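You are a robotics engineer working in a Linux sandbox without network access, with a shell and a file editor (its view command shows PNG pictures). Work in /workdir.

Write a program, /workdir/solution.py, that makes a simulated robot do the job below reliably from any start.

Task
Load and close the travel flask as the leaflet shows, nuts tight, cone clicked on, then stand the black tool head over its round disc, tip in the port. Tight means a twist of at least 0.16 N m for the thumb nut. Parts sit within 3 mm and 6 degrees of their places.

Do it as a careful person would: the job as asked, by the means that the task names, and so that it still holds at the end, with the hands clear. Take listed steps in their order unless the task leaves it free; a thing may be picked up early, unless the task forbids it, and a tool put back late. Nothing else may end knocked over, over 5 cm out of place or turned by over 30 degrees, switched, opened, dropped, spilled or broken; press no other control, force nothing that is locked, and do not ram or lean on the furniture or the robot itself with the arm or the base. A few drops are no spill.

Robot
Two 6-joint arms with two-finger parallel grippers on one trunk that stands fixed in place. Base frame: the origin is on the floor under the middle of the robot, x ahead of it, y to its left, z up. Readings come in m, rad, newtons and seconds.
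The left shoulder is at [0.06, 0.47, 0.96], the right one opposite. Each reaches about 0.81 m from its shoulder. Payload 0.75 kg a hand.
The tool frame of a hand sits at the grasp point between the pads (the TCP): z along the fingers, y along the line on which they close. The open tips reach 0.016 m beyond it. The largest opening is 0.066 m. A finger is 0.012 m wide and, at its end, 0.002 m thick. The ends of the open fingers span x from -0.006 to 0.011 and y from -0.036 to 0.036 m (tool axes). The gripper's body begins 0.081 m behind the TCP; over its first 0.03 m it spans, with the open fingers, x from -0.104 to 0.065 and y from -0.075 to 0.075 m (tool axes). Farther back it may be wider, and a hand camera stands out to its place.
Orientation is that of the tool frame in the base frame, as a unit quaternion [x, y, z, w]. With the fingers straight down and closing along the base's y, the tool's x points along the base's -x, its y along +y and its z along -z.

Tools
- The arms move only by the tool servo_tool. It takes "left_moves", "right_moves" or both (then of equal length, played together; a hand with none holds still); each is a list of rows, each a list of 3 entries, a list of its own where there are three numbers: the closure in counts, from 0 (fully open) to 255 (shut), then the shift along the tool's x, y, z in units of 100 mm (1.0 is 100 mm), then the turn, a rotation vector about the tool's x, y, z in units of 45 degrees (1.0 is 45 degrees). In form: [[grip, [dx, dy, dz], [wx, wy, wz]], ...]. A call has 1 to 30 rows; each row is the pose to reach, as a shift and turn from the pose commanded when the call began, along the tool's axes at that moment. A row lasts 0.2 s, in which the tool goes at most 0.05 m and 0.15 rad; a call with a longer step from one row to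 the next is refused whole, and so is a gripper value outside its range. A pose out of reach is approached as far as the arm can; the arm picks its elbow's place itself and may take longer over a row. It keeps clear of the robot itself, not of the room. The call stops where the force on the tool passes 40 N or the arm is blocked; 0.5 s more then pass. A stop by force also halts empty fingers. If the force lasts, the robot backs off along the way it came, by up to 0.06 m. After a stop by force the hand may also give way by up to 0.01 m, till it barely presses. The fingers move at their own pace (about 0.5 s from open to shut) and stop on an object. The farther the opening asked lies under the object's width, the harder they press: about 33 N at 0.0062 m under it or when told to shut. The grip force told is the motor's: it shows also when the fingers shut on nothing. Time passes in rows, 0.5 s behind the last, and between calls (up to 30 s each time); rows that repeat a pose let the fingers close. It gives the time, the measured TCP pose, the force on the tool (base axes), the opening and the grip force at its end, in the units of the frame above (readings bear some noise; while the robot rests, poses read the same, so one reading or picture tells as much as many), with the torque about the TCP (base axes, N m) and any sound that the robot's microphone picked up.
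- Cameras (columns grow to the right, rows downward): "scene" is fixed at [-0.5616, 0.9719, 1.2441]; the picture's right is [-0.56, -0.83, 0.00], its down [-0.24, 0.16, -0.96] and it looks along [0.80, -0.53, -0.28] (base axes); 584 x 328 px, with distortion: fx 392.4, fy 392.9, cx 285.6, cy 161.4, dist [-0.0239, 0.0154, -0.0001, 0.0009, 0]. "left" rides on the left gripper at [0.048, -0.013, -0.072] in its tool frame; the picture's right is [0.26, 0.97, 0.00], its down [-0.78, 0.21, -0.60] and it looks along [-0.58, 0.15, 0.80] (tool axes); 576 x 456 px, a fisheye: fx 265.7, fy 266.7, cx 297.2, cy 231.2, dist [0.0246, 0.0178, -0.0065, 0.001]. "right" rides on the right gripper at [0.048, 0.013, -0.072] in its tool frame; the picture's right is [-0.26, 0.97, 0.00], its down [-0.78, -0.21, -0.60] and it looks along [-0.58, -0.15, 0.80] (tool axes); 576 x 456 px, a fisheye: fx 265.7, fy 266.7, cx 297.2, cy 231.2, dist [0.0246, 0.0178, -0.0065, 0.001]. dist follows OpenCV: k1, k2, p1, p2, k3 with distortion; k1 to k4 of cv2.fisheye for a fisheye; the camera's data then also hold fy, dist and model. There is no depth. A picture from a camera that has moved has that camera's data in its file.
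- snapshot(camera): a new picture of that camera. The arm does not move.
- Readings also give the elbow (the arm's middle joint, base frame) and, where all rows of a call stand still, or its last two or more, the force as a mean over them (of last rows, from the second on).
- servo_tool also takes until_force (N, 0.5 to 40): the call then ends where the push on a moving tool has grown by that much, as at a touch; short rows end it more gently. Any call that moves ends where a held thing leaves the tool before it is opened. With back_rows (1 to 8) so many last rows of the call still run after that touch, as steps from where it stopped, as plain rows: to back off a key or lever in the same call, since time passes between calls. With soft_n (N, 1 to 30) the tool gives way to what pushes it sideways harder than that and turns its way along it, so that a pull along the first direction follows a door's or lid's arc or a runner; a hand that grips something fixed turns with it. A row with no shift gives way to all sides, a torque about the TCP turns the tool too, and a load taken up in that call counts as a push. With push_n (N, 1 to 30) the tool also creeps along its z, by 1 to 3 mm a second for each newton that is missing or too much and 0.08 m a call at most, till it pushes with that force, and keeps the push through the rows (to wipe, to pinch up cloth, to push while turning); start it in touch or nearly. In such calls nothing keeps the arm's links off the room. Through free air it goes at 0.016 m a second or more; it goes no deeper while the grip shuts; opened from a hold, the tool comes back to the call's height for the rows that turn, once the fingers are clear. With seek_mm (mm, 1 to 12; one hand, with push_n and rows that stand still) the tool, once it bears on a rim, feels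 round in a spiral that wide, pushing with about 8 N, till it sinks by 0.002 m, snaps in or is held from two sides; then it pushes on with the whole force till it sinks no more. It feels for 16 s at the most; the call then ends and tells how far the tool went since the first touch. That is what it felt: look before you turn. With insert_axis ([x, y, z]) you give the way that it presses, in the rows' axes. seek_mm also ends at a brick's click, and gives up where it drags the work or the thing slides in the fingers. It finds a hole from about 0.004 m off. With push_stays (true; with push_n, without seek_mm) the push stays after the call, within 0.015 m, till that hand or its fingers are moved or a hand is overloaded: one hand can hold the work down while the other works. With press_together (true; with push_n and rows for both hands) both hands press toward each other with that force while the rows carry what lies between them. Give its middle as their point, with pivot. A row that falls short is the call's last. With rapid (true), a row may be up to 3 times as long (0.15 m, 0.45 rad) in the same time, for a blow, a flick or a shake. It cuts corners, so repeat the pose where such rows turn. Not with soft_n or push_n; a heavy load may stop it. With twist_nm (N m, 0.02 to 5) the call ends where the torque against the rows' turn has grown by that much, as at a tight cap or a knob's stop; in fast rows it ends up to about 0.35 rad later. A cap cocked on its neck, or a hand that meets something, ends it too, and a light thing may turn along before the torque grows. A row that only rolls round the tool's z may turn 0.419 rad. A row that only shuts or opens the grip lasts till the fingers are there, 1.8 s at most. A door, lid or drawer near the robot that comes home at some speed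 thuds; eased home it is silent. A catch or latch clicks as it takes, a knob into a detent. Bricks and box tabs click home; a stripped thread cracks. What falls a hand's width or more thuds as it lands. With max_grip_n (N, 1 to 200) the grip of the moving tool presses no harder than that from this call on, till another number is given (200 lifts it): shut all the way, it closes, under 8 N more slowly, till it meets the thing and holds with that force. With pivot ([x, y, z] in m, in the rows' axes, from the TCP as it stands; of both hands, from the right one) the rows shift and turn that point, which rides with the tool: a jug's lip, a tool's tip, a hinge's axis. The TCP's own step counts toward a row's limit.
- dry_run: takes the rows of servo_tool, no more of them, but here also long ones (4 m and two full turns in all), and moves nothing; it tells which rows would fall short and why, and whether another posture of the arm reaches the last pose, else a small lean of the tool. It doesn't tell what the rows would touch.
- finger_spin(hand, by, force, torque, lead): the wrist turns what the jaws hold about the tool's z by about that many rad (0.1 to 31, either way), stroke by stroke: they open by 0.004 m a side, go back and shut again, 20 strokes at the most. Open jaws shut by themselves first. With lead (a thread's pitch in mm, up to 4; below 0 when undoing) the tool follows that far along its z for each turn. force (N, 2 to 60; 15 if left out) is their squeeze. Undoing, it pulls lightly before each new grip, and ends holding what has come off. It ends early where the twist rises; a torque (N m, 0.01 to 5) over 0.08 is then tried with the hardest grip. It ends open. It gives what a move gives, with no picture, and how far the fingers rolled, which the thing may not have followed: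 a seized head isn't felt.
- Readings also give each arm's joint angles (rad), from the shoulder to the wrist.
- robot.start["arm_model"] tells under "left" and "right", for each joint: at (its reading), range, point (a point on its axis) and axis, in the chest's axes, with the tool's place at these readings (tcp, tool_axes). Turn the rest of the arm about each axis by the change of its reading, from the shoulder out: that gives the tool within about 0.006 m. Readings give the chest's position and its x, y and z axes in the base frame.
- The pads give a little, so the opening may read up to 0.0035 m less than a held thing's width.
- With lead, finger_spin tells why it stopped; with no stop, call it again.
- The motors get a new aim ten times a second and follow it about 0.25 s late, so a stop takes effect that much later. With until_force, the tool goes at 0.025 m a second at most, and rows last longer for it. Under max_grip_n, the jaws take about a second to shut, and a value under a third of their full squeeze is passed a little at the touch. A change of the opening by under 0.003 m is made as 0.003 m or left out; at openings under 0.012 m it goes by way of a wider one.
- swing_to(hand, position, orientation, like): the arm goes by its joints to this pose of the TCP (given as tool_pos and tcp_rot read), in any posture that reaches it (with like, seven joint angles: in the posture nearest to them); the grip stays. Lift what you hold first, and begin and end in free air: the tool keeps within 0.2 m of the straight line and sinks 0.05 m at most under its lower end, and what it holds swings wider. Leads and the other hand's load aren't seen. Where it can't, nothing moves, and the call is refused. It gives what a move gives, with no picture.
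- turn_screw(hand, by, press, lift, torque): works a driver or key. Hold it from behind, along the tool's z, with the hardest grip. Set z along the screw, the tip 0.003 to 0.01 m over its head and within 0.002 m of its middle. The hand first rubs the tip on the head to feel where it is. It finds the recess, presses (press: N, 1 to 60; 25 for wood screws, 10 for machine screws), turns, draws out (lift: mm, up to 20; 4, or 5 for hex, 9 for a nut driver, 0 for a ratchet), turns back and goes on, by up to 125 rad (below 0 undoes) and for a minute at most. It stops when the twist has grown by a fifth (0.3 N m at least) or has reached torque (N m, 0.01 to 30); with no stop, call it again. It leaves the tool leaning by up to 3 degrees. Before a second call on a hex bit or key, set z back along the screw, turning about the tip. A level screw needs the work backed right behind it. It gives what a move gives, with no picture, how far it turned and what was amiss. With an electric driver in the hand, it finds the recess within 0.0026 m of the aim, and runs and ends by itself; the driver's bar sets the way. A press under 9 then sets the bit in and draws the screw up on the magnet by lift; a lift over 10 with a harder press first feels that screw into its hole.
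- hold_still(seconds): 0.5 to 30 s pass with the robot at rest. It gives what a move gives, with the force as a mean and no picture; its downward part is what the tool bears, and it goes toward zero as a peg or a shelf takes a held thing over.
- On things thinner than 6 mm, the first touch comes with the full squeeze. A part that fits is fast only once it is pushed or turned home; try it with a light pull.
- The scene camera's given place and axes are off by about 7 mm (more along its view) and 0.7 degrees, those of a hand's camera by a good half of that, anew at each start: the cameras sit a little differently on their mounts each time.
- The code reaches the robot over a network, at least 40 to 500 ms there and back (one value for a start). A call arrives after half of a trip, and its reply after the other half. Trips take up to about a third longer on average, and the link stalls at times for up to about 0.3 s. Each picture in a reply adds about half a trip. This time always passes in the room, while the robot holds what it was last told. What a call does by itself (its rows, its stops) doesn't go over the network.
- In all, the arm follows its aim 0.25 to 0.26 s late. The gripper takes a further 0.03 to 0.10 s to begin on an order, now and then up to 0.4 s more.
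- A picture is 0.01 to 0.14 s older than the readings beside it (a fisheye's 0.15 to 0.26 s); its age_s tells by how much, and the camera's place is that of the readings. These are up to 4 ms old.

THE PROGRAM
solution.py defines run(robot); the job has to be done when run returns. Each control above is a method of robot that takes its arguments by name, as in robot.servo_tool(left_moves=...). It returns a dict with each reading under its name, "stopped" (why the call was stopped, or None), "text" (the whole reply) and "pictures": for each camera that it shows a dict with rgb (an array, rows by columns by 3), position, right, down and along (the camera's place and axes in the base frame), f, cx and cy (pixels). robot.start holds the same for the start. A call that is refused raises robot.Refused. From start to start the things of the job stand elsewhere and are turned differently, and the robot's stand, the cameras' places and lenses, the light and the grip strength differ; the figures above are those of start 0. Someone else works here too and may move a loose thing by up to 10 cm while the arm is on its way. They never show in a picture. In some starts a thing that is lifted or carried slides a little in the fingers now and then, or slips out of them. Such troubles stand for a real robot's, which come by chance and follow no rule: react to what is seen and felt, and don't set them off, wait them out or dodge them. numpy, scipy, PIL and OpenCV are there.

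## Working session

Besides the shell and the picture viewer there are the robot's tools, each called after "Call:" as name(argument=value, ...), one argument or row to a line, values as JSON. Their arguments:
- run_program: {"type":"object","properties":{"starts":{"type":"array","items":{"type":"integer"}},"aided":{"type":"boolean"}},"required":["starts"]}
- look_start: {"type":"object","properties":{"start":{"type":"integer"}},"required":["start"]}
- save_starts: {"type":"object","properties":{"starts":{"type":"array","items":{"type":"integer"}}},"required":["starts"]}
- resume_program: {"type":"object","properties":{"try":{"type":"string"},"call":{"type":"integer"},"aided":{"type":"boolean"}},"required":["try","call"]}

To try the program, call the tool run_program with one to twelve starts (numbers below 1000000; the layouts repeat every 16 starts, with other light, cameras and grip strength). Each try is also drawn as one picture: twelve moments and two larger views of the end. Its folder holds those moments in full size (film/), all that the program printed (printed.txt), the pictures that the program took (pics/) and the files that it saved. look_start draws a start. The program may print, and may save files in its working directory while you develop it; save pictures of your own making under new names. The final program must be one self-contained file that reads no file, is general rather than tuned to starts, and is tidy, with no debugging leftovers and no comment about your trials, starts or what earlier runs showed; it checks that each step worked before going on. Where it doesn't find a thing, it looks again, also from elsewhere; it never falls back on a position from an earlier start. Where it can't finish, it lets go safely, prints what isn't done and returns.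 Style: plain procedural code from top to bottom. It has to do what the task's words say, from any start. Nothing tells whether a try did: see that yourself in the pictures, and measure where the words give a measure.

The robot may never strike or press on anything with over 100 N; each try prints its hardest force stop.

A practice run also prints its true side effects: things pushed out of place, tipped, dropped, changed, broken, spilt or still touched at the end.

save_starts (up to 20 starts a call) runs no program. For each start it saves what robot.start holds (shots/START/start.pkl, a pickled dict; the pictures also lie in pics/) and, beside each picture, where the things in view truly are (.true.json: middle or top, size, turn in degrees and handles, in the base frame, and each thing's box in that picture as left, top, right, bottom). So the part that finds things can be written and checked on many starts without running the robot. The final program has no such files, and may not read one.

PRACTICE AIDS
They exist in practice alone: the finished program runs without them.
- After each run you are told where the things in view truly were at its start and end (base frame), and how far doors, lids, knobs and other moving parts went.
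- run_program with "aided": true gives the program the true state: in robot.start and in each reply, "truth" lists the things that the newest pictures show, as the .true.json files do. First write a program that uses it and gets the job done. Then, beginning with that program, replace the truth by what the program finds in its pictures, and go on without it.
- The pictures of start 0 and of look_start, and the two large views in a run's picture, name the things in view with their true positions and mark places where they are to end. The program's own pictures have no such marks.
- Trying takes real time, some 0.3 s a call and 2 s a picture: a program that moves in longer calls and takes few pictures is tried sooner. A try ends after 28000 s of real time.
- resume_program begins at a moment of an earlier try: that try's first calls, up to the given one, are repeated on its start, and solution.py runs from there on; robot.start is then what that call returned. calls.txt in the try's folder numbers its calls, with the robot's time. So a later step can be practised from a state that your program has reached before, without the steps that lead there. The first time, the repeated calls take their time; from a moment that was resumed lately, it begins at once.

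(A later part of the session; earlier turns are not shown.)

View /workdir/v/a.png

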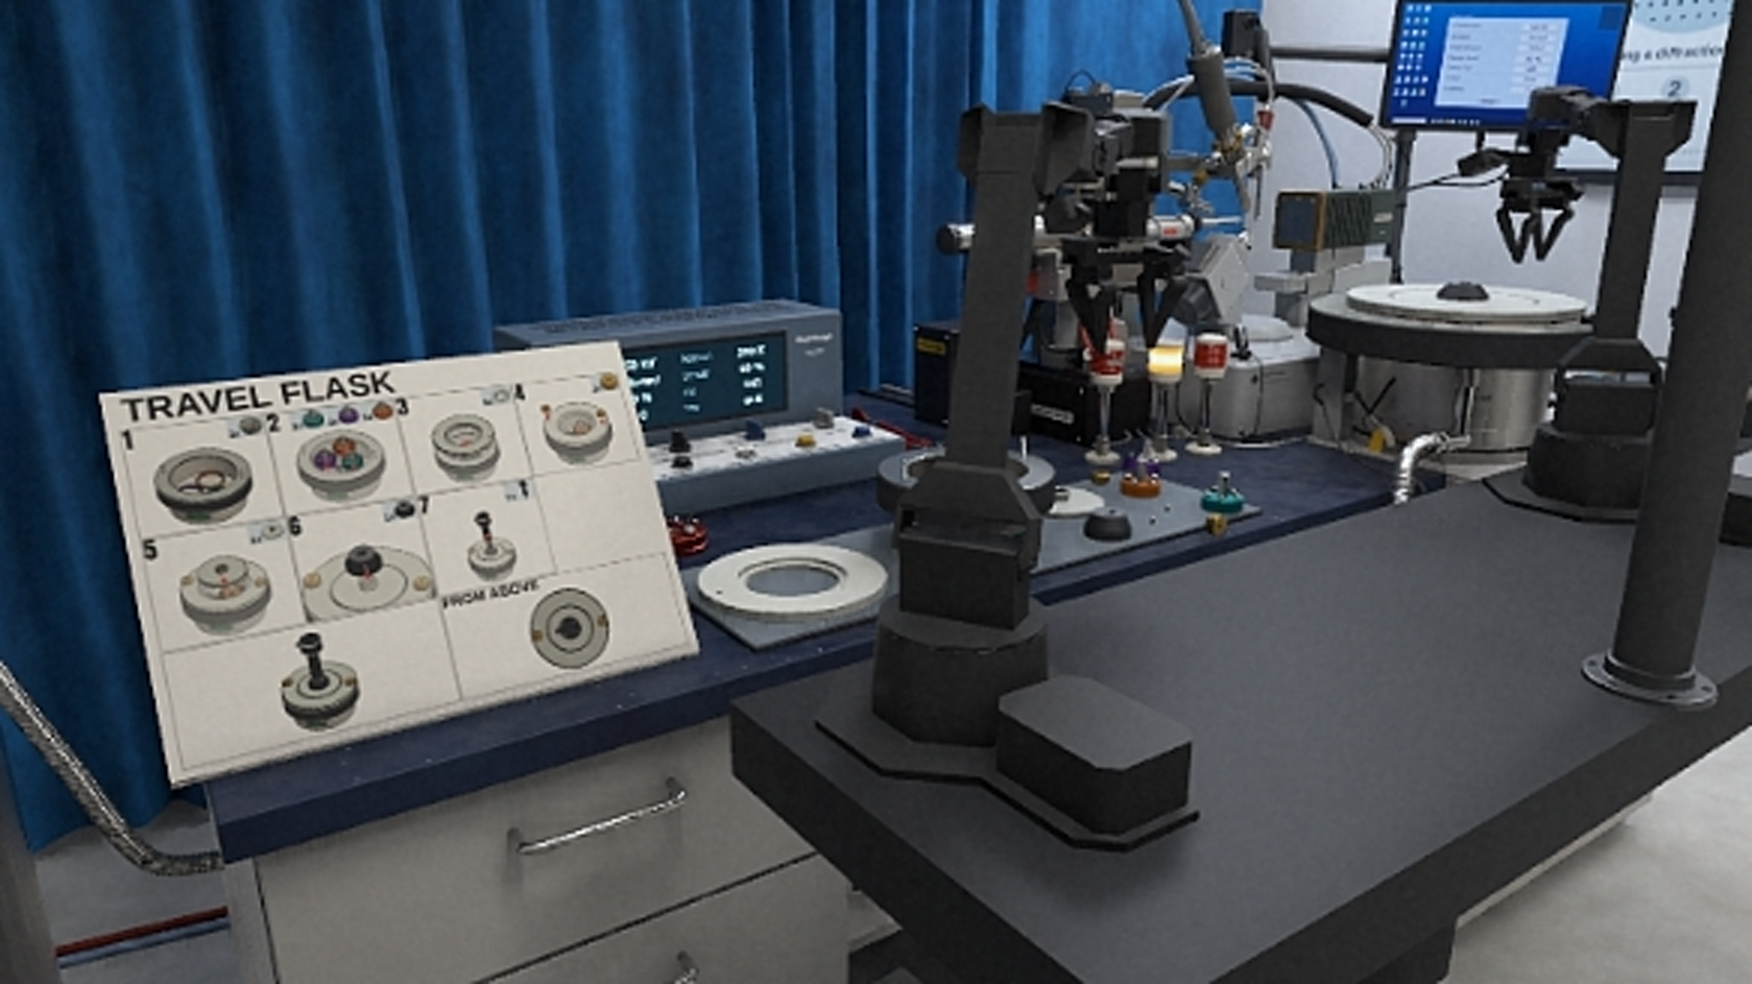

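View /workdir/v/b.png

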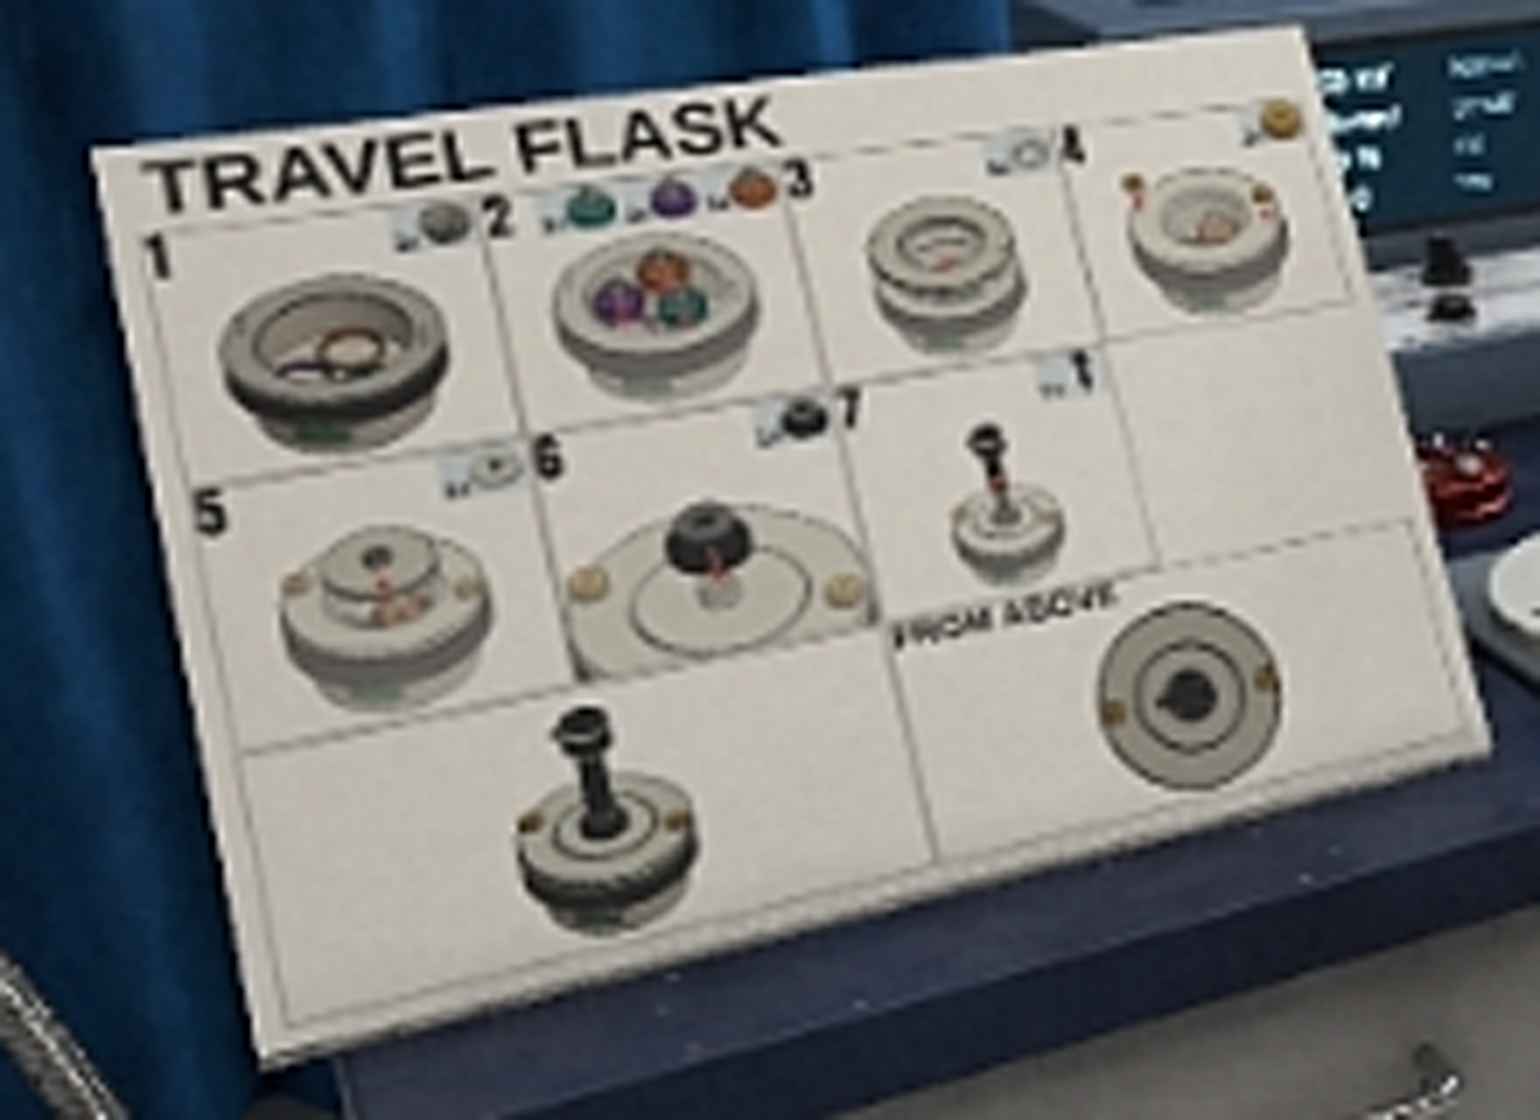

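View /workdir/v/c.png

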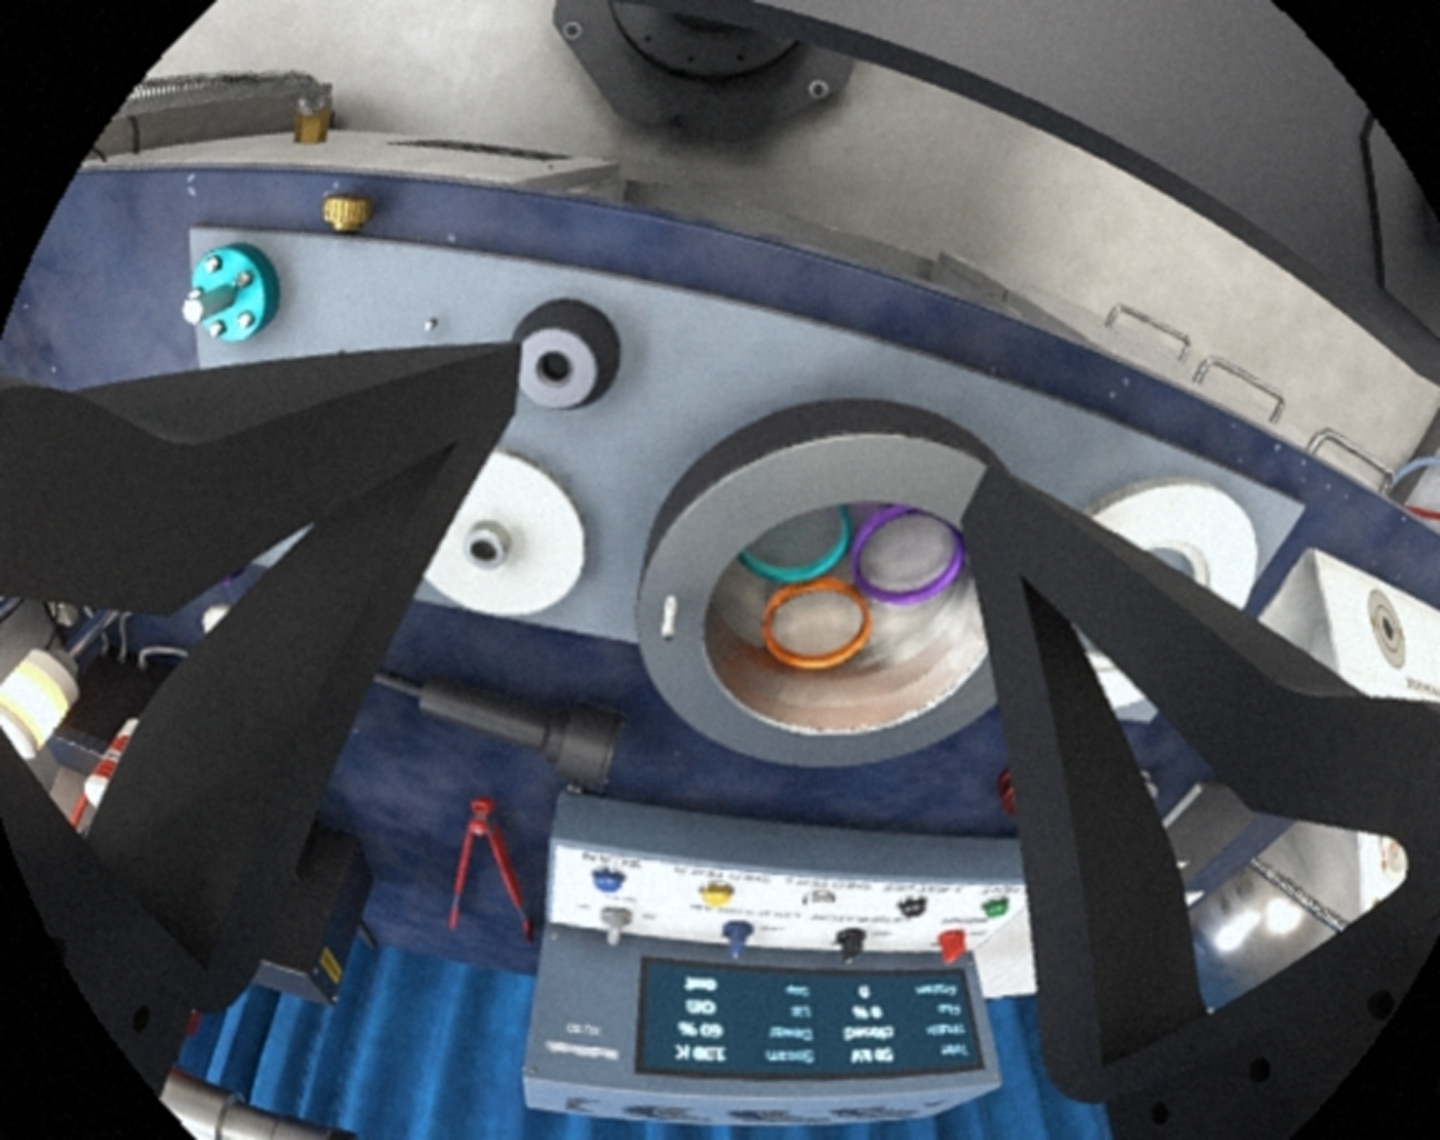

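```bash
cd /workdir; python3 -c "
import json,pickle
from collections import defaultdict
T=defaultdict(list)
for s in range(16):
    seen={}
    for c in ['scene','left','right']:
        for t in json.load(open(f'shots/{s}/pics/000_{c}.true.json'))['things']:
            seen[(t['name'],tuple(t['centre']))]=t
    for k,t in seen.items():
        T[k[0]].append((s,t))
for n,l in T.items():
    print(n)
    for s,t in l:
        print('  ',s,t['centre'],t.get('size'),t.get('yaw'),t.get('tilt'),t.get('foot_top_z'))
for s in range(16):
    d=pickle.load(open(f'shots/{s}/start.pkl','rb'))
    print(s,d['left_tool_pos'],d['right_tool_pos'],d['chest position'],d['pictures']['scene']['position'],d['arm_model']['left']['point'][1], d['pictures']['left']['f'],d['pictures']['left']['rgb'].shape)
"
```

```text
orange mini puck
   0 [0.44, -0.128, 0.83] [0.05, 0.05, 0.044] -180.0 0 [0.808, 0.852]
   1 [0.411, -0.291, 0.83] [0.05, 0.05, 0.044] 126.0 0 [0.808, 0.852]
   2 [0.515, -0.26, 0.83] [0.05, 0.05, 0.044] -90.0 0 [0.808, 0.852]
   3 [0.415, -0.16, 0.83] [0.05, 0.05, 0.044] -90.0 0 [0.808, 0.852]
   4 [0.465, -0.21, 0.83] [0.05, 0.05, 0.044] -90.0 0 [0.808, 0.852]
   5 [0.365, -0.208, 0.829] [0.05, 0.05, 0.044] 101.0 19 [0.798, 0.859]
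   6 [0.415, -0.16, 0.83] [0.05, 0.05, 0.044] -90.0 0 [0.808, 0.852]
   7 [0.483, -0.315, 0.827] [0.05, 0.05, 0.044] 117.0 14 [0.798, 0.856]
   8 [0.472, -0.211, 0.828] [0.05, 0.05, 0.044] -9.0 17 [0.799, 0.857]
   9 [0.401, -0.186, 0.83] [0.05, 0.05, 0.044] 35.0 0 [0.808, 0.852]
   10 [0.515, -0.26, 0.83] [0.05, 0.05, 0.044] -90.0 0 [0.808, 0.852]
   11 [0.415, -0.16, 0.83] [0.05, 0.05, 0.044] -90.0 0 [0.808, 0.852]
   12 [0.415, -0.26, 0.83] [0.05, 0.05, 0.044] -90.0 0 [0.808, 0.852]
   13 [0.415, -0.16, 0.83] [0.05, 0.05, 0.044] -90.0 0 [0.808, 0.852]
   14 [0.465, -0.16, 0.83] [0.05, 0.05, 0.044] -90.0 0 [0.808, 0.852]
   15 [0.465, -0.16, 0.83] [0.05, 0.05, 0.044] -90.0 0 [0.808, 0.852]
purple mini puck
   0 [0.51, -0.209, 0.828] [0.05, 0.05, 0.044] 44.0 18 [0.796, 0.86]
   1 [0.299, -0.312, 0.827] [0.05, 0.05, 0.044] -100.0 15 [0.798, 0.856]
   2 [0.582, -0.218, 0.83] [0.05, 0.05, 0.044] 81.0 0 [0.808, 0.852]
   3 [0.537, -0.18, 0.828] [0.05, 0.05, 0.044] -33.0 16 [0.797, 0.858]
   4 [0.536, -0.221, 0.83] [0.05, 0.05, 0.044] -77.0 0 [0.808, 0.852]
   5 [0.481, -0.173, 0.83] [0.05, 0.05, 0.044] -99.0 0 [0.808, 0.852]
   6 [0.486, -0.209, 0.828] [0.05, 0.05, 0.044] 68.0 18 [0.797, 0.859]
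   7 [0.564, -0.264, 0.83] [0.05, 0.05, 0.044] -180.0 0 [0.808, 0.852]
   8 [0.569, -0.115, 0.83] [0.05, 0.05, 0.044] 79.0 0 [0.808, 0.852]
   9 [0.493, -0.16, 0.83] [0.05, 0.05, 0.044] -90.0 0 [0.808, 0.852]
   10 [0.634, -0.291, 0.828] [0.05, 0.05, 0.044] 77.0 18 [0.798, 0.858]
   11 [0.509, -0.14, 0.83] [0.05, 0.05, 0.044] -163.0 0 [0.808, 0.852]
   12 [0.493, -0.26, 0.83] [0.05, 0.05, 0.044] -90.0 0 [0.808, 0.852]
   13 [0.51, -0.189, 0.83] [0.05, 0.05, 0.044] -58.0 0 [0.808, 0.852]
   14 [0.55, -0.196, 0.83] [0.05, 0.05, 0.044] -4.0 0 [0.808, 0.852]
   15 [0.549, -0.186, 0.83] [0.05, 0.05, 0.044] -177.0 0 [0.808, 0.852]
teal mini puck
   0 [0.337, -0.16, 0.83] [0.05, 0.05, 0.044] -90.0 0 [0.808, 0.852]
   1 [0.298, -0.202, 0.829] [0.05, 0.05, 0.044] 102.0 21 [0.798, 0.86]
   2 [0.406, -0.282, 0.83] [0.05, 0.05, 0.044] 167.0 0 [0.808, 0.852]
   3 [0.337, -0.16, 0.83] [0.05, 0.05, 0.044] -90.0 0 [0.808, 0.852]
   4 [0.377, -0.265, 0.827] [0.05, 0.05, 0.044] 93.0 14 [0.799, 0.855]
   5 [0.296, -0.095, 0.828] [0.05, 0.05, 0.044] -172.0 18 [0.799, 0.858]
   6 [0.307, -0.12, 0.83] [0.05, 0.05, 0.044] 178.0 0 [0.808, 0.852]
   7 [0.367, -0.267, 0.83] [0.05, 0.05, 0.044] 30.0 0 [0.808, 0.852]
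   8 [0.382, -0.197, 0.83] [0.05, 0.05, 0.044] 150.0 0 [0.808, 0.852]
   9 [0.325, -0.169, 0.83] [0.05, 0.05, 0.044] -178.0 0 [0.808, 0.852]
   10 [0.412, -0.279, 0.83] [0.05, 0.05, 0.044] -28.0 0 [0.808, 0.852]
   11 [0.309, -0.176, 0.83] [0.05, 0.05, 0.044] -117.0 0 [0.808, 0.852]
   12 [0.337, -0.26, 0.83] [0.05, 0.05, 0.044] -90.0 0 [0.808, 0.852]
   13 [0.322, -0.196, 0.83] [0.05, 0.05, 0.044] 172.0 0 [0.808, 0.852]
   14 [0.376, -0.209, 0.828] [0.05, 0.05, 0.044] 26.0 18 [0.797, 0.859]
   15 [0.371, -0.158, 0.83] [0.05, 0.05, 0.044] -36.0 0 [0.808, 0.852]
small ring lid
   0 [0.415, 0.405, 0.814] [0.189, 0.188, 0.012] -90.0 0 [0.808, 0.82]
   1 [0.415, 0.305, 0.814] [0.189, 0.188, 0.012] -90.0 0 [0.808, 0.82]
   2 [0.515, 0.305, 0.814] [0.189, 0.188, 0.012] -90.0 0 [0.808, 0.82]
   3 [0.415, 0.405, 0.814] [0.189, 0.188, 0.012] -90.0 0 [0.808, 0.82]
   4 [0.465, 0.355, 0.814] [0.189, 0.188, 0.012] -90.0 0 [0.808, 0.82]
   5 [0.415, 0.405, 0.814] [0.189, 0.188, 0.012] -90.0 0 [0.808, 0.82]
   6 [0.415, 0.405, 0.814] [0.189, 0.188, 0.012] -90.0 0 [0.808, 0.82]
   7 [0.465, 0.305, 0.814] [0.189, 0.188, 0.012] -90.0 0 [0.808, 0.82]
   8 [0.465, 0.405, 0.814] [0.189, 0.188, 0.012] -90.0 0 [0.808, 0.82]
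   9 [0.415, 0.405, 0.814] [0.189, 0.188, 0.012] -90.0 0 [0.808, 0.82]
   10 [0.515, 0.305, 0.814] [0.189, 0.188, 0.012] -90.0 0 [0.808, 0.82]
   11 [0.415, 0.405, 0.814] [0.189, 0.188, 0.012] -90.0 0 [0.808, 0.82]
   12 [0.415, 0.305, 0.814] [0.189, 0.188, 0.012] -90.0 0 [0.808, 0.82]
   13 [0.415, 0.405, 0.814] [0.189, 0.188, 0.012] -90.0 0 [0.808, 0.82]
   14 [0.465, 0.405, 0.814] [0.189, 0.188, 0.012] -90.0 0 [0.808, 0.82]
   15 [0.472, 0.426, 0.814] [0.189, 0.188, 0.012] -87.0 0 [0.808, 0.82]
small round disc
   0 [0.46, -0.005, 0.818] [0.11, 0.11, 0.02] -90.0 0 [0.808, 0.828]
   1 [0.46, -0.105, 0.818] [0.11, 0.11, 0.02] -90.0 0 [0.808, 0.828]
   2 [0.56, -0.105, 0.818] [0.11, 0.11, 0.02] -90.0 0 [0.808, 0.828]
   3 [0.46, -0.005, 0.818] [0.11, 0.11, 0.02] -90.0 0 [0.808, 0.828]
   4 [0.51, -0.055, 0.818] [0.11, 0.11, 0.02] -90.0 0 [0.808, 0.828]
   5 [0.46, -0.005, 0.818] [0.11, 0.11, 0.02] -90.0 0 [0.808, 0.828]
   6 [0.484, 0.006, 0.818] [0.11, 0.11, 0.02] -173.0 0 [0.808, 0.828]
   7 [0.517, -0.134, 0.818] [0.11, 0.11, 0.02] -160.0 0 [0.808, 0.828]
   8 [0.51, -0.005, 0.818] [0.11, 0.11, 0.02] -90.0 0 [0.808, 0.828]
   9 [0.46, -0.005, 0.818] [0.11, 0.11, 0.02] -90.0 0 [0.808, 0.828]
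   10 [0.564, -0.141, 0.818] [0.11, 0.11, 0.02] -2.0 0 [0.808, 0.828]
   11 [0.46, -0.005, 0.818] [0.11, 0.11, 0.02] -90.0 0 [0.808, 0.828]
   12 [0.46, -0.105, 0.818] [0.11, 0.11, 0.02] -90.0 0 [0.808, 0.828]
   13 [0.468, -0.03, 0.818] [0.11, 0.11, 0.02] 12.0 0 [0.808, 0.828]
   14 [0.513, -0.048, 0.818] [0.11, 0.11, 0.02] 7.0 0 [0.808, 0.828]
   15 [0.507, -0.051, 0.818] [0.11, 0.11, 0.02] -5.0 0 [0.808, 0.828]
tool head
   0 [0.605, -0.004, 0.825] [0.066, 0.057, 0.185] 147.0 83 [0.776, 0.873]
   1 [0.605, -0.104, 0.825] [0.066, 0.057, 0.185] 147.0 83 [0.776, 0.873]
   2 [0.705, -0.104, 0.825] [0.066, 0.057, 0.185] 147.0 83 [0.776, 0.873]
   3 [0.605, -0.004, 0.825] [0.066, 0.057, 0.185] 147.0 83 [0.776, 0.873]
   4 [0.655, -0.054, 0.825] [0.066, 0.057, 0.185] 147.0 83 [0.776, 0.873]
   5 [0.605, -0.004, 0.825] [0.066, 0.057, 0.185] 147.0 83 [0.776, 0.873]
   6 [0.605, -0.004, 0.825] [0.066, 0.057, 0.185] 147.0 83 [0.776, 0.873]
   7 [0.655, -0.104, 0.825] [0.066, 0.057, 0.185] 147.0 83 [0.776, 0.873]
   8 [0.655, -0.004, 0.825] [0.066, 0.057, 0.185] 147.0 83 [0.776, 0.873]
   9 [0.605, -0.004, 0.825] [0.066, 0.057, 0.185] 147.0 83 [0.776, 0.873]
   10 [0.705, -0.104, 0.825] [0.066, 0.057, 0.185] 147.0 83 [0.776, 0.873]
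   11 [0.605, -0.004, 0.825] [0.066, 0.057, 0.185] 147.0 83 [0.776, 0.873]
   12 [0.605, -0.104, 0.825] [0.066, 0.057, 0.185] 147.0 83 [0.776, 0.873]
   13 [0.605, -0.004, 0.825] [0.066, 0.057, 0.185] 147.0 83 [0.776, 0.873]
   14 [0.655, -0.004, 0.825] [0.066, 0.057, 0.185] 147.0 83 [0.776, 0.873]
   15 [0.655, -0.004, 0.825] [0.066, 0.057, 0.185] 147.0 83 [0.776, 0.873]
thumb nut
   0 [0.292, -0.094, 0.812] [0.024, 0.024, 0.015] 88.0 90 [0.795, 0.828]
   0 [0.498, -0.115, 0.815] [0.024, 0.024, 0.015] -50.0 0 [0.808, 0.823]
   1 [0.31, -0.133, 0.815] [0.024, 0.024, 0.015] 150.0 0 [0.808, 0.823]
   1 [0.4, -0.214, 0.815] [0.024, 0.024, 0.015] 115.0 0 [0.808, 0.823]
   2 [0.413, -0.157, 0.815] [0.024, 0.024, 0.015] -52.0 0 [0.808, 0.823]
   2 [0.467, -0.197, 0.815] [0.024, 0.024, 0.015] -90.0 0 [0.808, 0.823]
   3 [0.295, -0.057, 0.81] [0.024, 0.024, 0.015] -112.0 46 [0.795, 0.826]
   3 [0.412, -0.105, 0.815] [0.024, 0.024, 0.015] 0.0 0 [0.808, 0.823]
   4 [0.357, -0.201, 0.815] [0.024, 0.024, 0.015] 156.0 0 [0.808, 0.823]
   4 [0.538, -0.147, 0.815] [0.024, 0.024, 0.015] -142.0 0 [0.808, 0.823]
   5 [0.285, -0.034, 0.812] [0.024, 0.024, 0.015] 92.0 90 [0.795, 0.828]
   5 [0.414, -0.091, 0.815] [0.024, 0.024, 0.015] -124.0 0 [0.808, 0.823]
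   6 [0.379, -0.052, 0.815] [0.024, 0.024, 0.015] 90.0 0 [0.808, 0.823]
   6 [0.489, -0.133, 0.815] [0.024, 0.024, 0.015] 151.0 0 [0.808, 0.823]
   7 [0.393, -0.145, 0.815] [0.024, 0.024, 0.015] -90.0 0 [0.808, 0.823]
   7 [0.372, -0.194, 0.815] [0.024, 0.024, 0.015] 52.0 0 [0.808, 0.823]
   8 [0.347, -0.058, 0.81] [0.024, 0.024, 0.015] 134.0 46 [0.793, 0.828]
   8 [0.502, -0.086, 0.815] [0.024, 0.024, 0.015] 180.0 0 [0.808, 0.823]
   9 [0.443, -0.088, 0.815] [0.024, 0.024, 0.015] -157.0 0 [0.808, 0.823]
   9 [0.376, -0.052, 0.815] [0.024, 0.024, 0.015] -19.0 0 [0.808, 0.823]
   10 [0.472, -0.18, 0.815] [0.024, 0.024, 0.015] 29.0 0 [0.808, 0.823]
   10 [0.395, -0.206, 0.809] [0.024, 0.024, 0.015] -24.0 15 [0.798, 0.82]
   11 [0.445, -0.094, 0.815] [0.024, 0.024, 0.015] -4.0 0 [0.808, 0.823]
   11 [0.323, -0.09, 0.815] [0.024, 0.024, 0.015] 5.0 0 [0.808, 0.823]
   12 [0.313, -0.137, 0.815] [0.024, 0.024, 0.015] -38.0 0 [0.808, 0.823]
   12 [0.488, -0.209, 0.815] [0.024, 0.024, 0.015] 83.0 0 [0.808, 0.823]
   13 [0.295, -0.083, 0.809] [0.024, 0.024, 0.015] -108.0 15 [0.798, 0.82]
   13 [0.355, -0.115, 0.815] [0.024, 0.024, 0.015] -17.0 0 [0.808, 0.823]
   14 [0.346, -0.034, 0.811] [0.024, 0.024, 0.015] 60.0 45 [0.793, 0.828]
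   14 [0.417, -0.067, 0.815] [0.024, 0.024, 0.015] 22.0 0 [0.808, 0.823]
   15 [0.393, -0.045, 0.815] [0.024, 0.024, 0.015] -90.0 0 [0.808, 0.823]
   15 [0.417, -0.097, 0.815] [0.024, 0.024, 0.015] -90.0 0 [0.808, 0.823]
port cone
   0 [0.347, 0.025, 0.821] [0.054, 0.054, 0.027] -90.0 0 [0.808, 0.835]
   1 [0.347, -0.075, 0.821] [0.054, 0.054, 0.027] -90.0 0 [0.808, 0.835]
   2 [0.447, -0.075, 0.821] [0.054, 0.054, 0.027] -90.0 0 [0.808, 0.835]
   3 [0.313, 0.034, 0.821] [0.054, 0.054, 0.027] -95.0 0 [0.808, 0.835]
   4 [0.377, -0.016, 0.821] [0.054, 0.054, 0.027] 17.0 0 [0.808, 0.835]
   5 [0.347, 0.025, 0.821] [0.054, 0.054, 0.027] -90.0 0 [0.808, 0.835]
   6 [0.306, 0.022, 0.821] [0.054, 0.054, 0.027] 179.0 0 [0.808, 0.835]
   7 [0.397, -0.075, 0.821] [0.054, 0.054, 0.027] -90.0 0 [0.808, 0.835]
   8 [0.397, 0.025, 0.821] [0.054, 0.054, 0.027] -90.0 0 [0.808, 0.835]
   9 [0.314, 0.025, 0.821] [0.054, 0.054, 0.027] 150.0 0 [0.808, 0.835]
   10 [0.447, -0.075, 0.821] [0.054, 0.054, 0.027] -90.0 0 [0.808, 0.835]
   11 [0.319, 0.033, 0.821] [0.054, 0.054, 0.027] -12.0 0 [0.808, 0.835]
   12 [0.306, -0.067, 0.821] [0.054, 0.054, 0.027] -154.0 0 [0.808, 0.835]
   13 [0.339, 0.013, 0.821] [0.054, 0.054, 0.027] 92.0 0 [0.808, 0.835]
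   14 [0.397, 0.025, 0.821] [0.054, 0.054, 0.027] -90.0 0 [0.808, 0.835]
   15 [0.366, 0.023, 0.821] [0.054, 0.054, 0.027] 160.0 0 [0.808, 0.835]
travel flask
   0 [0.415, 0.18, 0.864] [0.196, 0.196, 0.112] -90.0 0 [0.808, 0.92]
   1 [0.415, 0.08, 0.864] [0.196, 0.196, 0.112] -90.0 0 [0.808, 0.92]
   2 [0.515, 0.08, 0.864] [0.196, 0.196, 0.112] -90.0 0 [0.808, 0.92]
   3 [0.415, 0.18, 0.864] [0.196, 0.196, 0.112] -90.0 0 [0.808, 0.92]
   4 [0.465, 0.13, 0.864] [0.196, 0.196, 0.112] -90.0 0 [0.808, 0.92]
   5 [0.415, 0.18, 0.864] [0.196, 0.196, 0.112] -90.0 0 [0.808, 0.92]
   6 [0.415, 0.18, 0.864] [0.196, 0.196, 0.112] -90.0 0 [0.808, 0.92]
   7 [0.465, 0.08, 0.864] [0.196, 0.196, 0.112] -90.0 0 [0.808, 0.92]
   8 [0.465, 0.18, 0.864] [0.196, 0.196, 0.112] -90.0 0 [0.808, 0.92]
   9 [0.415, 0.18, 0.864] [0.196, 0.196, 0.112] -90.0 0 [0.808, 0.92]
   10 [0.515, 0.08, 0.864] [0.196, 0.196, 0.112] -90.0 0 [0.808, 0.92]
   11 [0.415, 0.18, 0.864] [0.196, 0.196, 0.112] -90.0 0 [0.808, 0.92]
   12 [0.415, 0.08, 0.864] [0.196, 0.196, 0.112] -90.0 0 [0.808, 0.92]
   13 [0.415, 0.18, 0.864] [0.196, 0.196, 0.112] -90.0 0 [0.808, 0.92]
   14 [0.465, 0.18, 0.864] [0.196, 0.196, 0.112] -90.0 0 [0.808, 0.92]
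   15 [0.465, 0.18, 0.864] [0.196, 0.196, 0.112] -90.0 0 [0.808, 0.92]
flask board
   0 [0.415, 0.155, 0.808] [0.71, 0.22, 0.016] -90.0 0 [0.8, 0.816]
   1 [0.415, 0.055, 0.808] [0.71, 0.22, 0.016] -90.0 0 [0.8, 0.816]
   2 [0.515, 0.055, 0.808] [0.71, 0.22, 0.016] -90.0 0 [0.8, 0.816]
   3 [0.415, 0.155, 0.808] [0.71, 0.22, 0.016] -90.0 0 [0.8, 0.816]
   4 [0.465, 0.105, 0.808] [0.71, 0.22, 0.016] -90.0 0 [0.8, 0.816]
   5 [0.415, 0.155, 0.808] [0.71, 0.22, 0.016] -90.0 0 [0.8, 0.816]
   6 [0.415, 0.155, 0.808] [0.71, 0.22, 0.016] -90.0 0 [0.8, 0.816]
   7 [0.465, 0.055, 0.808] [0.71, 0.22, 0.016] -90.0 0 [0.8, 0.816]
   8 [0.465, 0.155, 0.808] [0.71, 0.22, 0.016] -90.0 0 [0.8, 0.816]
   9 [0.415, 0.155, 0.808] [0.71, 0.22, 0.016] -90.0 0 [0.8, 0.816]
   10 [0.515, 0.055, 0.808] [0.71, 0.22, 0.016] -90.0 0 [0.8, 0.816]
   11 [0.415, 0.155, 0.808] [0.71, 0.22, 0.016] -90.0 0 [0.8, 0.816]
   12 [0.415, 0.055, 0.808] [0.71, 0.22, 0.016] -90.0 0 [0.8, 0.816]
   13 [0.415, 0.155, 0.808] [0.71, 0.22, 0.016] -90.0 0 [0.8, 0.816]
   14 [0.465, 0.155, 0.808] [0.71, 0.22, 0.016] -90.0 0 [0.8, 0.816]
   15 [0.465, 0.155, 0.808] [0.71, 0.22, 0.016] -90.0 0 [0.8, 0.816]
yellow cable tag
   0 [0.381, -0.548, 0.825] None None None None
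small spot lamp
   0 [0.598, -0.515, 0.943] [0.062, 0.043, 0.048] -90.0 0 [0.918, 0.967]
   12 [0.598, -0.616, 0.943] [0.062, 0.043, 0.048] -90.0 0 [0.918, 0.967]
x-ray lamp
   1 [0.564, -0.4, 0.885] [0.05, 0.05, 0.171] -90.0 0 [0.8, 0.971]
   2 [0.663, -0.4, 0.885] [0.05, 0.05, 0.171] -90.0 0 [0.8, 0.971]
   3 [0.564, -0.3, 0.885] [0.05, 0.05, 0.171] -90.0 0 [0.8, 0.971]
   4 [0.614, -0.35, 0.885] [0.05, 0.05, 0.171] -90.0 0 [0.8, 0.971]
   5 [0.564, -0.3, 0.885] [0.05, 0.05, 0.171] -90.0 0 [0.8, 0.971]
   6 [0.564, -0.3, 0.885] [0.05, 0.05, 0.171] -90.0 0 [0.8, 0.971]
   7 [0.614, -0.4, 0.885] [0.05, 0.05, 0.171] -90.0 0 [0.8, 0.971]
   8 [0.614, -0.3, 0.885] [0.05, 0.05, 0.171] -90.0 0 [0.8, 0.971]
   9 [0.564, -0.3, 0.885] [0.05, 0.05, 0.171] -90.0 0 [0.8, 0.971]
   10 [0.664, -0.4, 0.885] [0.05, 0.05, 0.171] -90.0 0 [0.8, 0.971]
   11 [0.564, -0.3, 0.885] [0.05, 0.05, 0.171] -90.0 0 [0.8, 0.971]
   12 [0.563, -0.4, 0.885] [0.05, 0.05, 0.171] -90.0 0 [0.8, 0.971]
   13 [0.564, -0.3, 0.885] [0.05, 0.05, 0.171] -90.0 0 [0.8, 0.971]
   14 [0.614, -0.3, 0.885] [0.05, 0.05, 0.171] -90.0 0 [0.8, 0.971]
   15 [0.614, -0.3, 0.885] [0.05, 0.05, 0.171] -90.0 0 [0.8, 0.971]
left shutter lamp
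   1 [0.602, -0.323, 0.885] [0.05, 0.05, 0.171] -90.0 0 [0.8, 0.971]
   2 [0.702, -0.323, 0.885] [0.05, 0.05, 0.171] -90.0 0 [0.8, 0.971]
   3 [0.602, -0.223, 0.885] [0.05, 0.05, 0.171] -90.0 0 [0.8, 0.971]
   4 [0.652, -0.273, 0.885] [0.05, 0.05, 0.171] -90.0 0 [0.8, 0.971]
   5 [0.602, -0.223, 0.885] [0.05, 0.05, 0.171] -90.0 0 [0.8, 0.971]
   6 [0.602, -0.223, 0.885] [0.05, 0.05, 0.171] -90.0 0 [0.8, 0.971]
   7 [0.652, -0.323, 0.885] [0.05, 0.05, 0.171] -90.0 0 [0.8, 0.971]
   8 [0.652, -0.223, 0.885] [0.05, 0.05, 0.171] -90.0 0 [0.8, 0.971]
   9 [0.602, -0.223, 0.885] [0.05, 0.05, 0.171] -90.0 0 [0.8, 0.971]
   10 [0.702, -0.323, 0.885] [0.05, 0.05, 0.171] -90.0 0 [0.8, 0.971]
   11 [0.602, -0.223, 0.885] [0.05, 0.05, 0.171] -90.0 0 [0.8, 0.971]
   12 [0.602, -0.323, 0.885] [0.05, 0.05, 0.171] -90.0 0 [0.8, 0.971]
   13 [0.602, -0.223, 0.885] [0.05, 0.05, 0.171] -90.0 0 [0.8, 0.971]
   14 [0.652, -0.223, 0.885] [0.05, 0.05, 0.171] -90.0 0 [0.8, 0.971]
   15 [0.652, -0.223, 0.885] [0.05, 0.05, 0.171] -90.0 0 [0.8, 0.971]
right shutter lamp
   1 [0.549, -0.476, 0.885] [0.05, 0.05, 0.171] -90.0 0 [0.8, 0.971]
   2 [0.649, -0.476, 0.885] [0.05, 0.05, 0.171] -90.0 0 [0.8, 0.971]
   3 [0.549, -0.376, 0.885] [0.05, 0.05, 0.171] -90.0 0 [0.8, 0.971]
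   4 [0.599, -0.426, 0.885] [0.05, 0.05, 0.171] -90.0 0 [0.8, 0.971]
   5 [0.549, -0.376, 0.885] [0.05, 0.05, 0.171] -90.0 0 [0.8, 0.971]
   6 [0.549, -0.376, 0.885] [0.05, 0.05, 0.171] -90.0 0 [0.8, 0.971]
   7 [0.599, -0.476, 0.885] [0.05, 0.05, 0.171] -90.0 0 [0.8, 0.971]
   8 [0.599, -0.376, 0.885] [0.05, 0.05, 0.171] -90.0 0 [0.8, 0.971]
   9 [0.549, -0.376, 0.885] [0.05, 0.05, 0.171] -90.0 0 [0.8, 0.971]
   10 [0.649, -0.476, 0.885] [0.05, 0.05, 0.171] -90.0 0 [0.8, 0.971]
   11 [0.549, -0.376, 0.885] [0.05, 0.05, 0.171] -90.0 0 [0.8, 0.971]
   12 [0.549, -0.476, 0.885] [0.05, 0.05, 0.171] -90.0 0 [0.8, 0.971]
   13 [0.549, -0.376, 0.885] [0.05, 0.05, 0.171] -90.0 0 [0.8, 0.971]
   14 [0.599, -0.376, 0.885] [0.05, 0.05, 0.171] -90.0 0 [0.8, 0.971]
   15 [0.599, -0.376, 0.885] [0.05, 0.05, 0.171] -90.0 0 [0.8, 0.971]
left mirror knob
   1 [0.69, -0.337, 1.039] None None None None
   2 [0.79, -0.338, 1.039] None None None None
   3 [0.69, -0.237, 1.039] None None None None
   4 [0.74, -0.288, 1.039] None None None None
   5 [0.69, -0.237, 1.039] None None None None
   6 [0.69, -0.237, 1.039] None None None None
   7 [0.74, -0.337, 1.039] None None None None
   8 [0.74, -0.237, 1.039] None None None None
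   9 [0.69, -0.238, 1.039] None None None None
   11 [0.69, -0.238, 1.039] None None None None
   12 [0.69, -0.338, 1.039] None None None None
   13 [0.69, -0.238, 1.039] None None None None
   15 [0.74, -0.237, 1.039] None None None None
cream cable tag
   5 [0.368, -0.554, 0.834] None None None None
   7 [0.418, -0.654, 0.834] None None None None
   11 [0.368, -0.554, 0.834] None None None None
0 [0.2752, 0.0896, 1.0527] [0.3065, -0.7379, 1.0892] [-0.0, 0.0001, 0.9601] [-0.5616  0.9719  1.2441] [0.06, 0.47, 0.0] 265.7 (456, 576, 3)
1 [0.2891, -0.003, 1.0506] [0.3052, -0.2869, 1.1482] [-0.0001, -0.0002, 0.9601] [-0.2122  0.5692  2.0291] [0.06, 0.47, 0.0] 265.7 (456, 576, 3)
2 [0.286, 0.0411, 1.0516] [0.3573, -0.2922, 1.054] [-0.0002, -0.0, 0.9601] [1.3773 0.6484 1.7307] [0.06, 0.47, 0.0] 265.7 (456, 576, 3)
3 [0.2684, 0.109, 1.0756] [0.305, -0.1789, 1.1083] [0.0002, 0.0, 0.96] [1.3418 0.9418 2.104 ] [0.06, 0.47, 0.0] 265.7 (456, 576, 3)
4 [0.28, 0.0738, 1.0528] [0.3228, -0.2669, 1.1267] [0.0, 0.0002, 0.9601] [-0.4834  0.8704  1.4071] [0.06, 0.47, 0.0] 265.7 (456, 576, 3)
5 [0.2777, 0.0828, 1.0523] [0.3095, -0.1709, 1.0535] [0.0002, -0.0002, 0.96] [-0.4145  0.7379  1.8285] [0.06, 0.47, 0.0] 265.7 (456, 576, 3)
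6 [0.2722, 0.0996, 1.0993] [0.3131, -0.1642, 1.1063] [-0.0, -0.0, 0.96] [-0.5849 -1.2401  1.5076] [0.06, 0.47, 0.0] 265.7 (456, 576, 3)
7 [0.2882, 0.0179, 1.0507] [0.3156, -0.3197, 1.0869] [-0.0, -0.0, 0.9598] [1.2724 0.6594 1.8174] [0.06, 0.47, 0.0] 265.7 (456, 576, 3)
8 [0.2744, 0.0914, 1.0522] [0.315, -0.1607, 1.0534] [0.0001, -0.0001, 0.9599] [-1.0785  1.7252  2.2712] [0.06, 0.47, 0.0] 265.7 (456, 576, 3)
9 [0.3292, 0.1283, 1.0522] [0.3146, -0.1618, 1.0941] [0.0001, -0.0001, 0.96] [-0.1222  0.0023  1.4996] [0.06, 0.47, 0.0] 265.7 (456, 576, 3)
10 [0.2845, 0.0512, 1.0518] [0.3381, -0.2456, 1.0907] [-0.0001, 0.0, 0.9599] [-0.1442  1.061   1.334 ] [0.06, 0.47, 0.0] 265.7 (456, 576, 3)
11 [0.3282, 0.1332, 1.0522] [0.3096, -0.1709, 1.0539] [0.0001, 0.0002, 0.96] [-0.5728  0.8663  2.1361] [0.06, 0.47, 0.0] 265.7 (456, 576, 3)
12 [0.2887, 0.0015, 1.0511] [0.3757, -0.3972, 1.1027] [0.0001, -0.0001, 0.9601] [-0.3701  1.0248  1.2463] [0.06, 0.47, 0.0] 265.7 (456, 576, 3)
13 [0.2828, 0.0628, 1.0771] [0.2946, -0.1971, 1.1215] [0.0, 0.0001, 0.9598] [1.378  1.2185 1.8102] [0.06, 0.47, 0.0] 265.7 (456, 576, 3)
14 [0.2761, 0.0879, 1.0528] [0.2952, -0.1952, 1.0894] [0.0, -0.0001, 0.9599] [-0.3773  1.3833  1.612 ] [0.06, 0.47, 0.0] 265.7 (456, 576, 3)
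15 [0.2758, 0.0876, 1.0529] [0.316, -0.159, 1.0851] [0.0, -0.0001, 0.9599] [-0.5458  0.9197  1.2333] [0.06, 0.47, 0.0] 265.7 (456, 576, 3)
```

```bash
cd /workdir; python3 -c "
import cv2, numpy as np
for c in ['scene','left']:
  for h in range(2):
    ims=[cv2.imread(f'shots/{s}/pics/000_{c}.png') for s in range(8*h,8*h+8)]
    print([i.shape for i in ims])
    H,W=ims[0].shape[:2]
    ims=[cv2.resize(i,(W,H)) for i in ims]
    ims.append(np.zeros_like(ims[0]))
    cv2.imwrite(f'v/{c}{h}.png',np.vstack([np.hstack(ims[3*r:3*r+3]) for r in range(3)]))
"
```

```text
[(328, 584, 3), (328, 584, 3), (328, 584, 3), (328, 584, 3), (328, 584, 3), (328, 584, 3), (328, 584, 3), (328, 584, 3)]
[(328, 584, 3), (328, 584, 3), (328, 584, 3), (328, 584, 3), (328, 584, 3), (328, 584, 3), (328, 584, 3), (328, 584, 3)]
[(456, 576, 3), (456, 576, 3), (456, 576, 3), (456, 576, 3), (456, 576, 3), (456, 576, 3), (456, 576, 3), (456, 576, 3)]
[(456, 576, 3), (456, 576, 3), (456, 576, 3), (456, 576, 3), (456, 576, 3), (456, 576, 3), (456, 576, 3), (456, 576, 3)]
```

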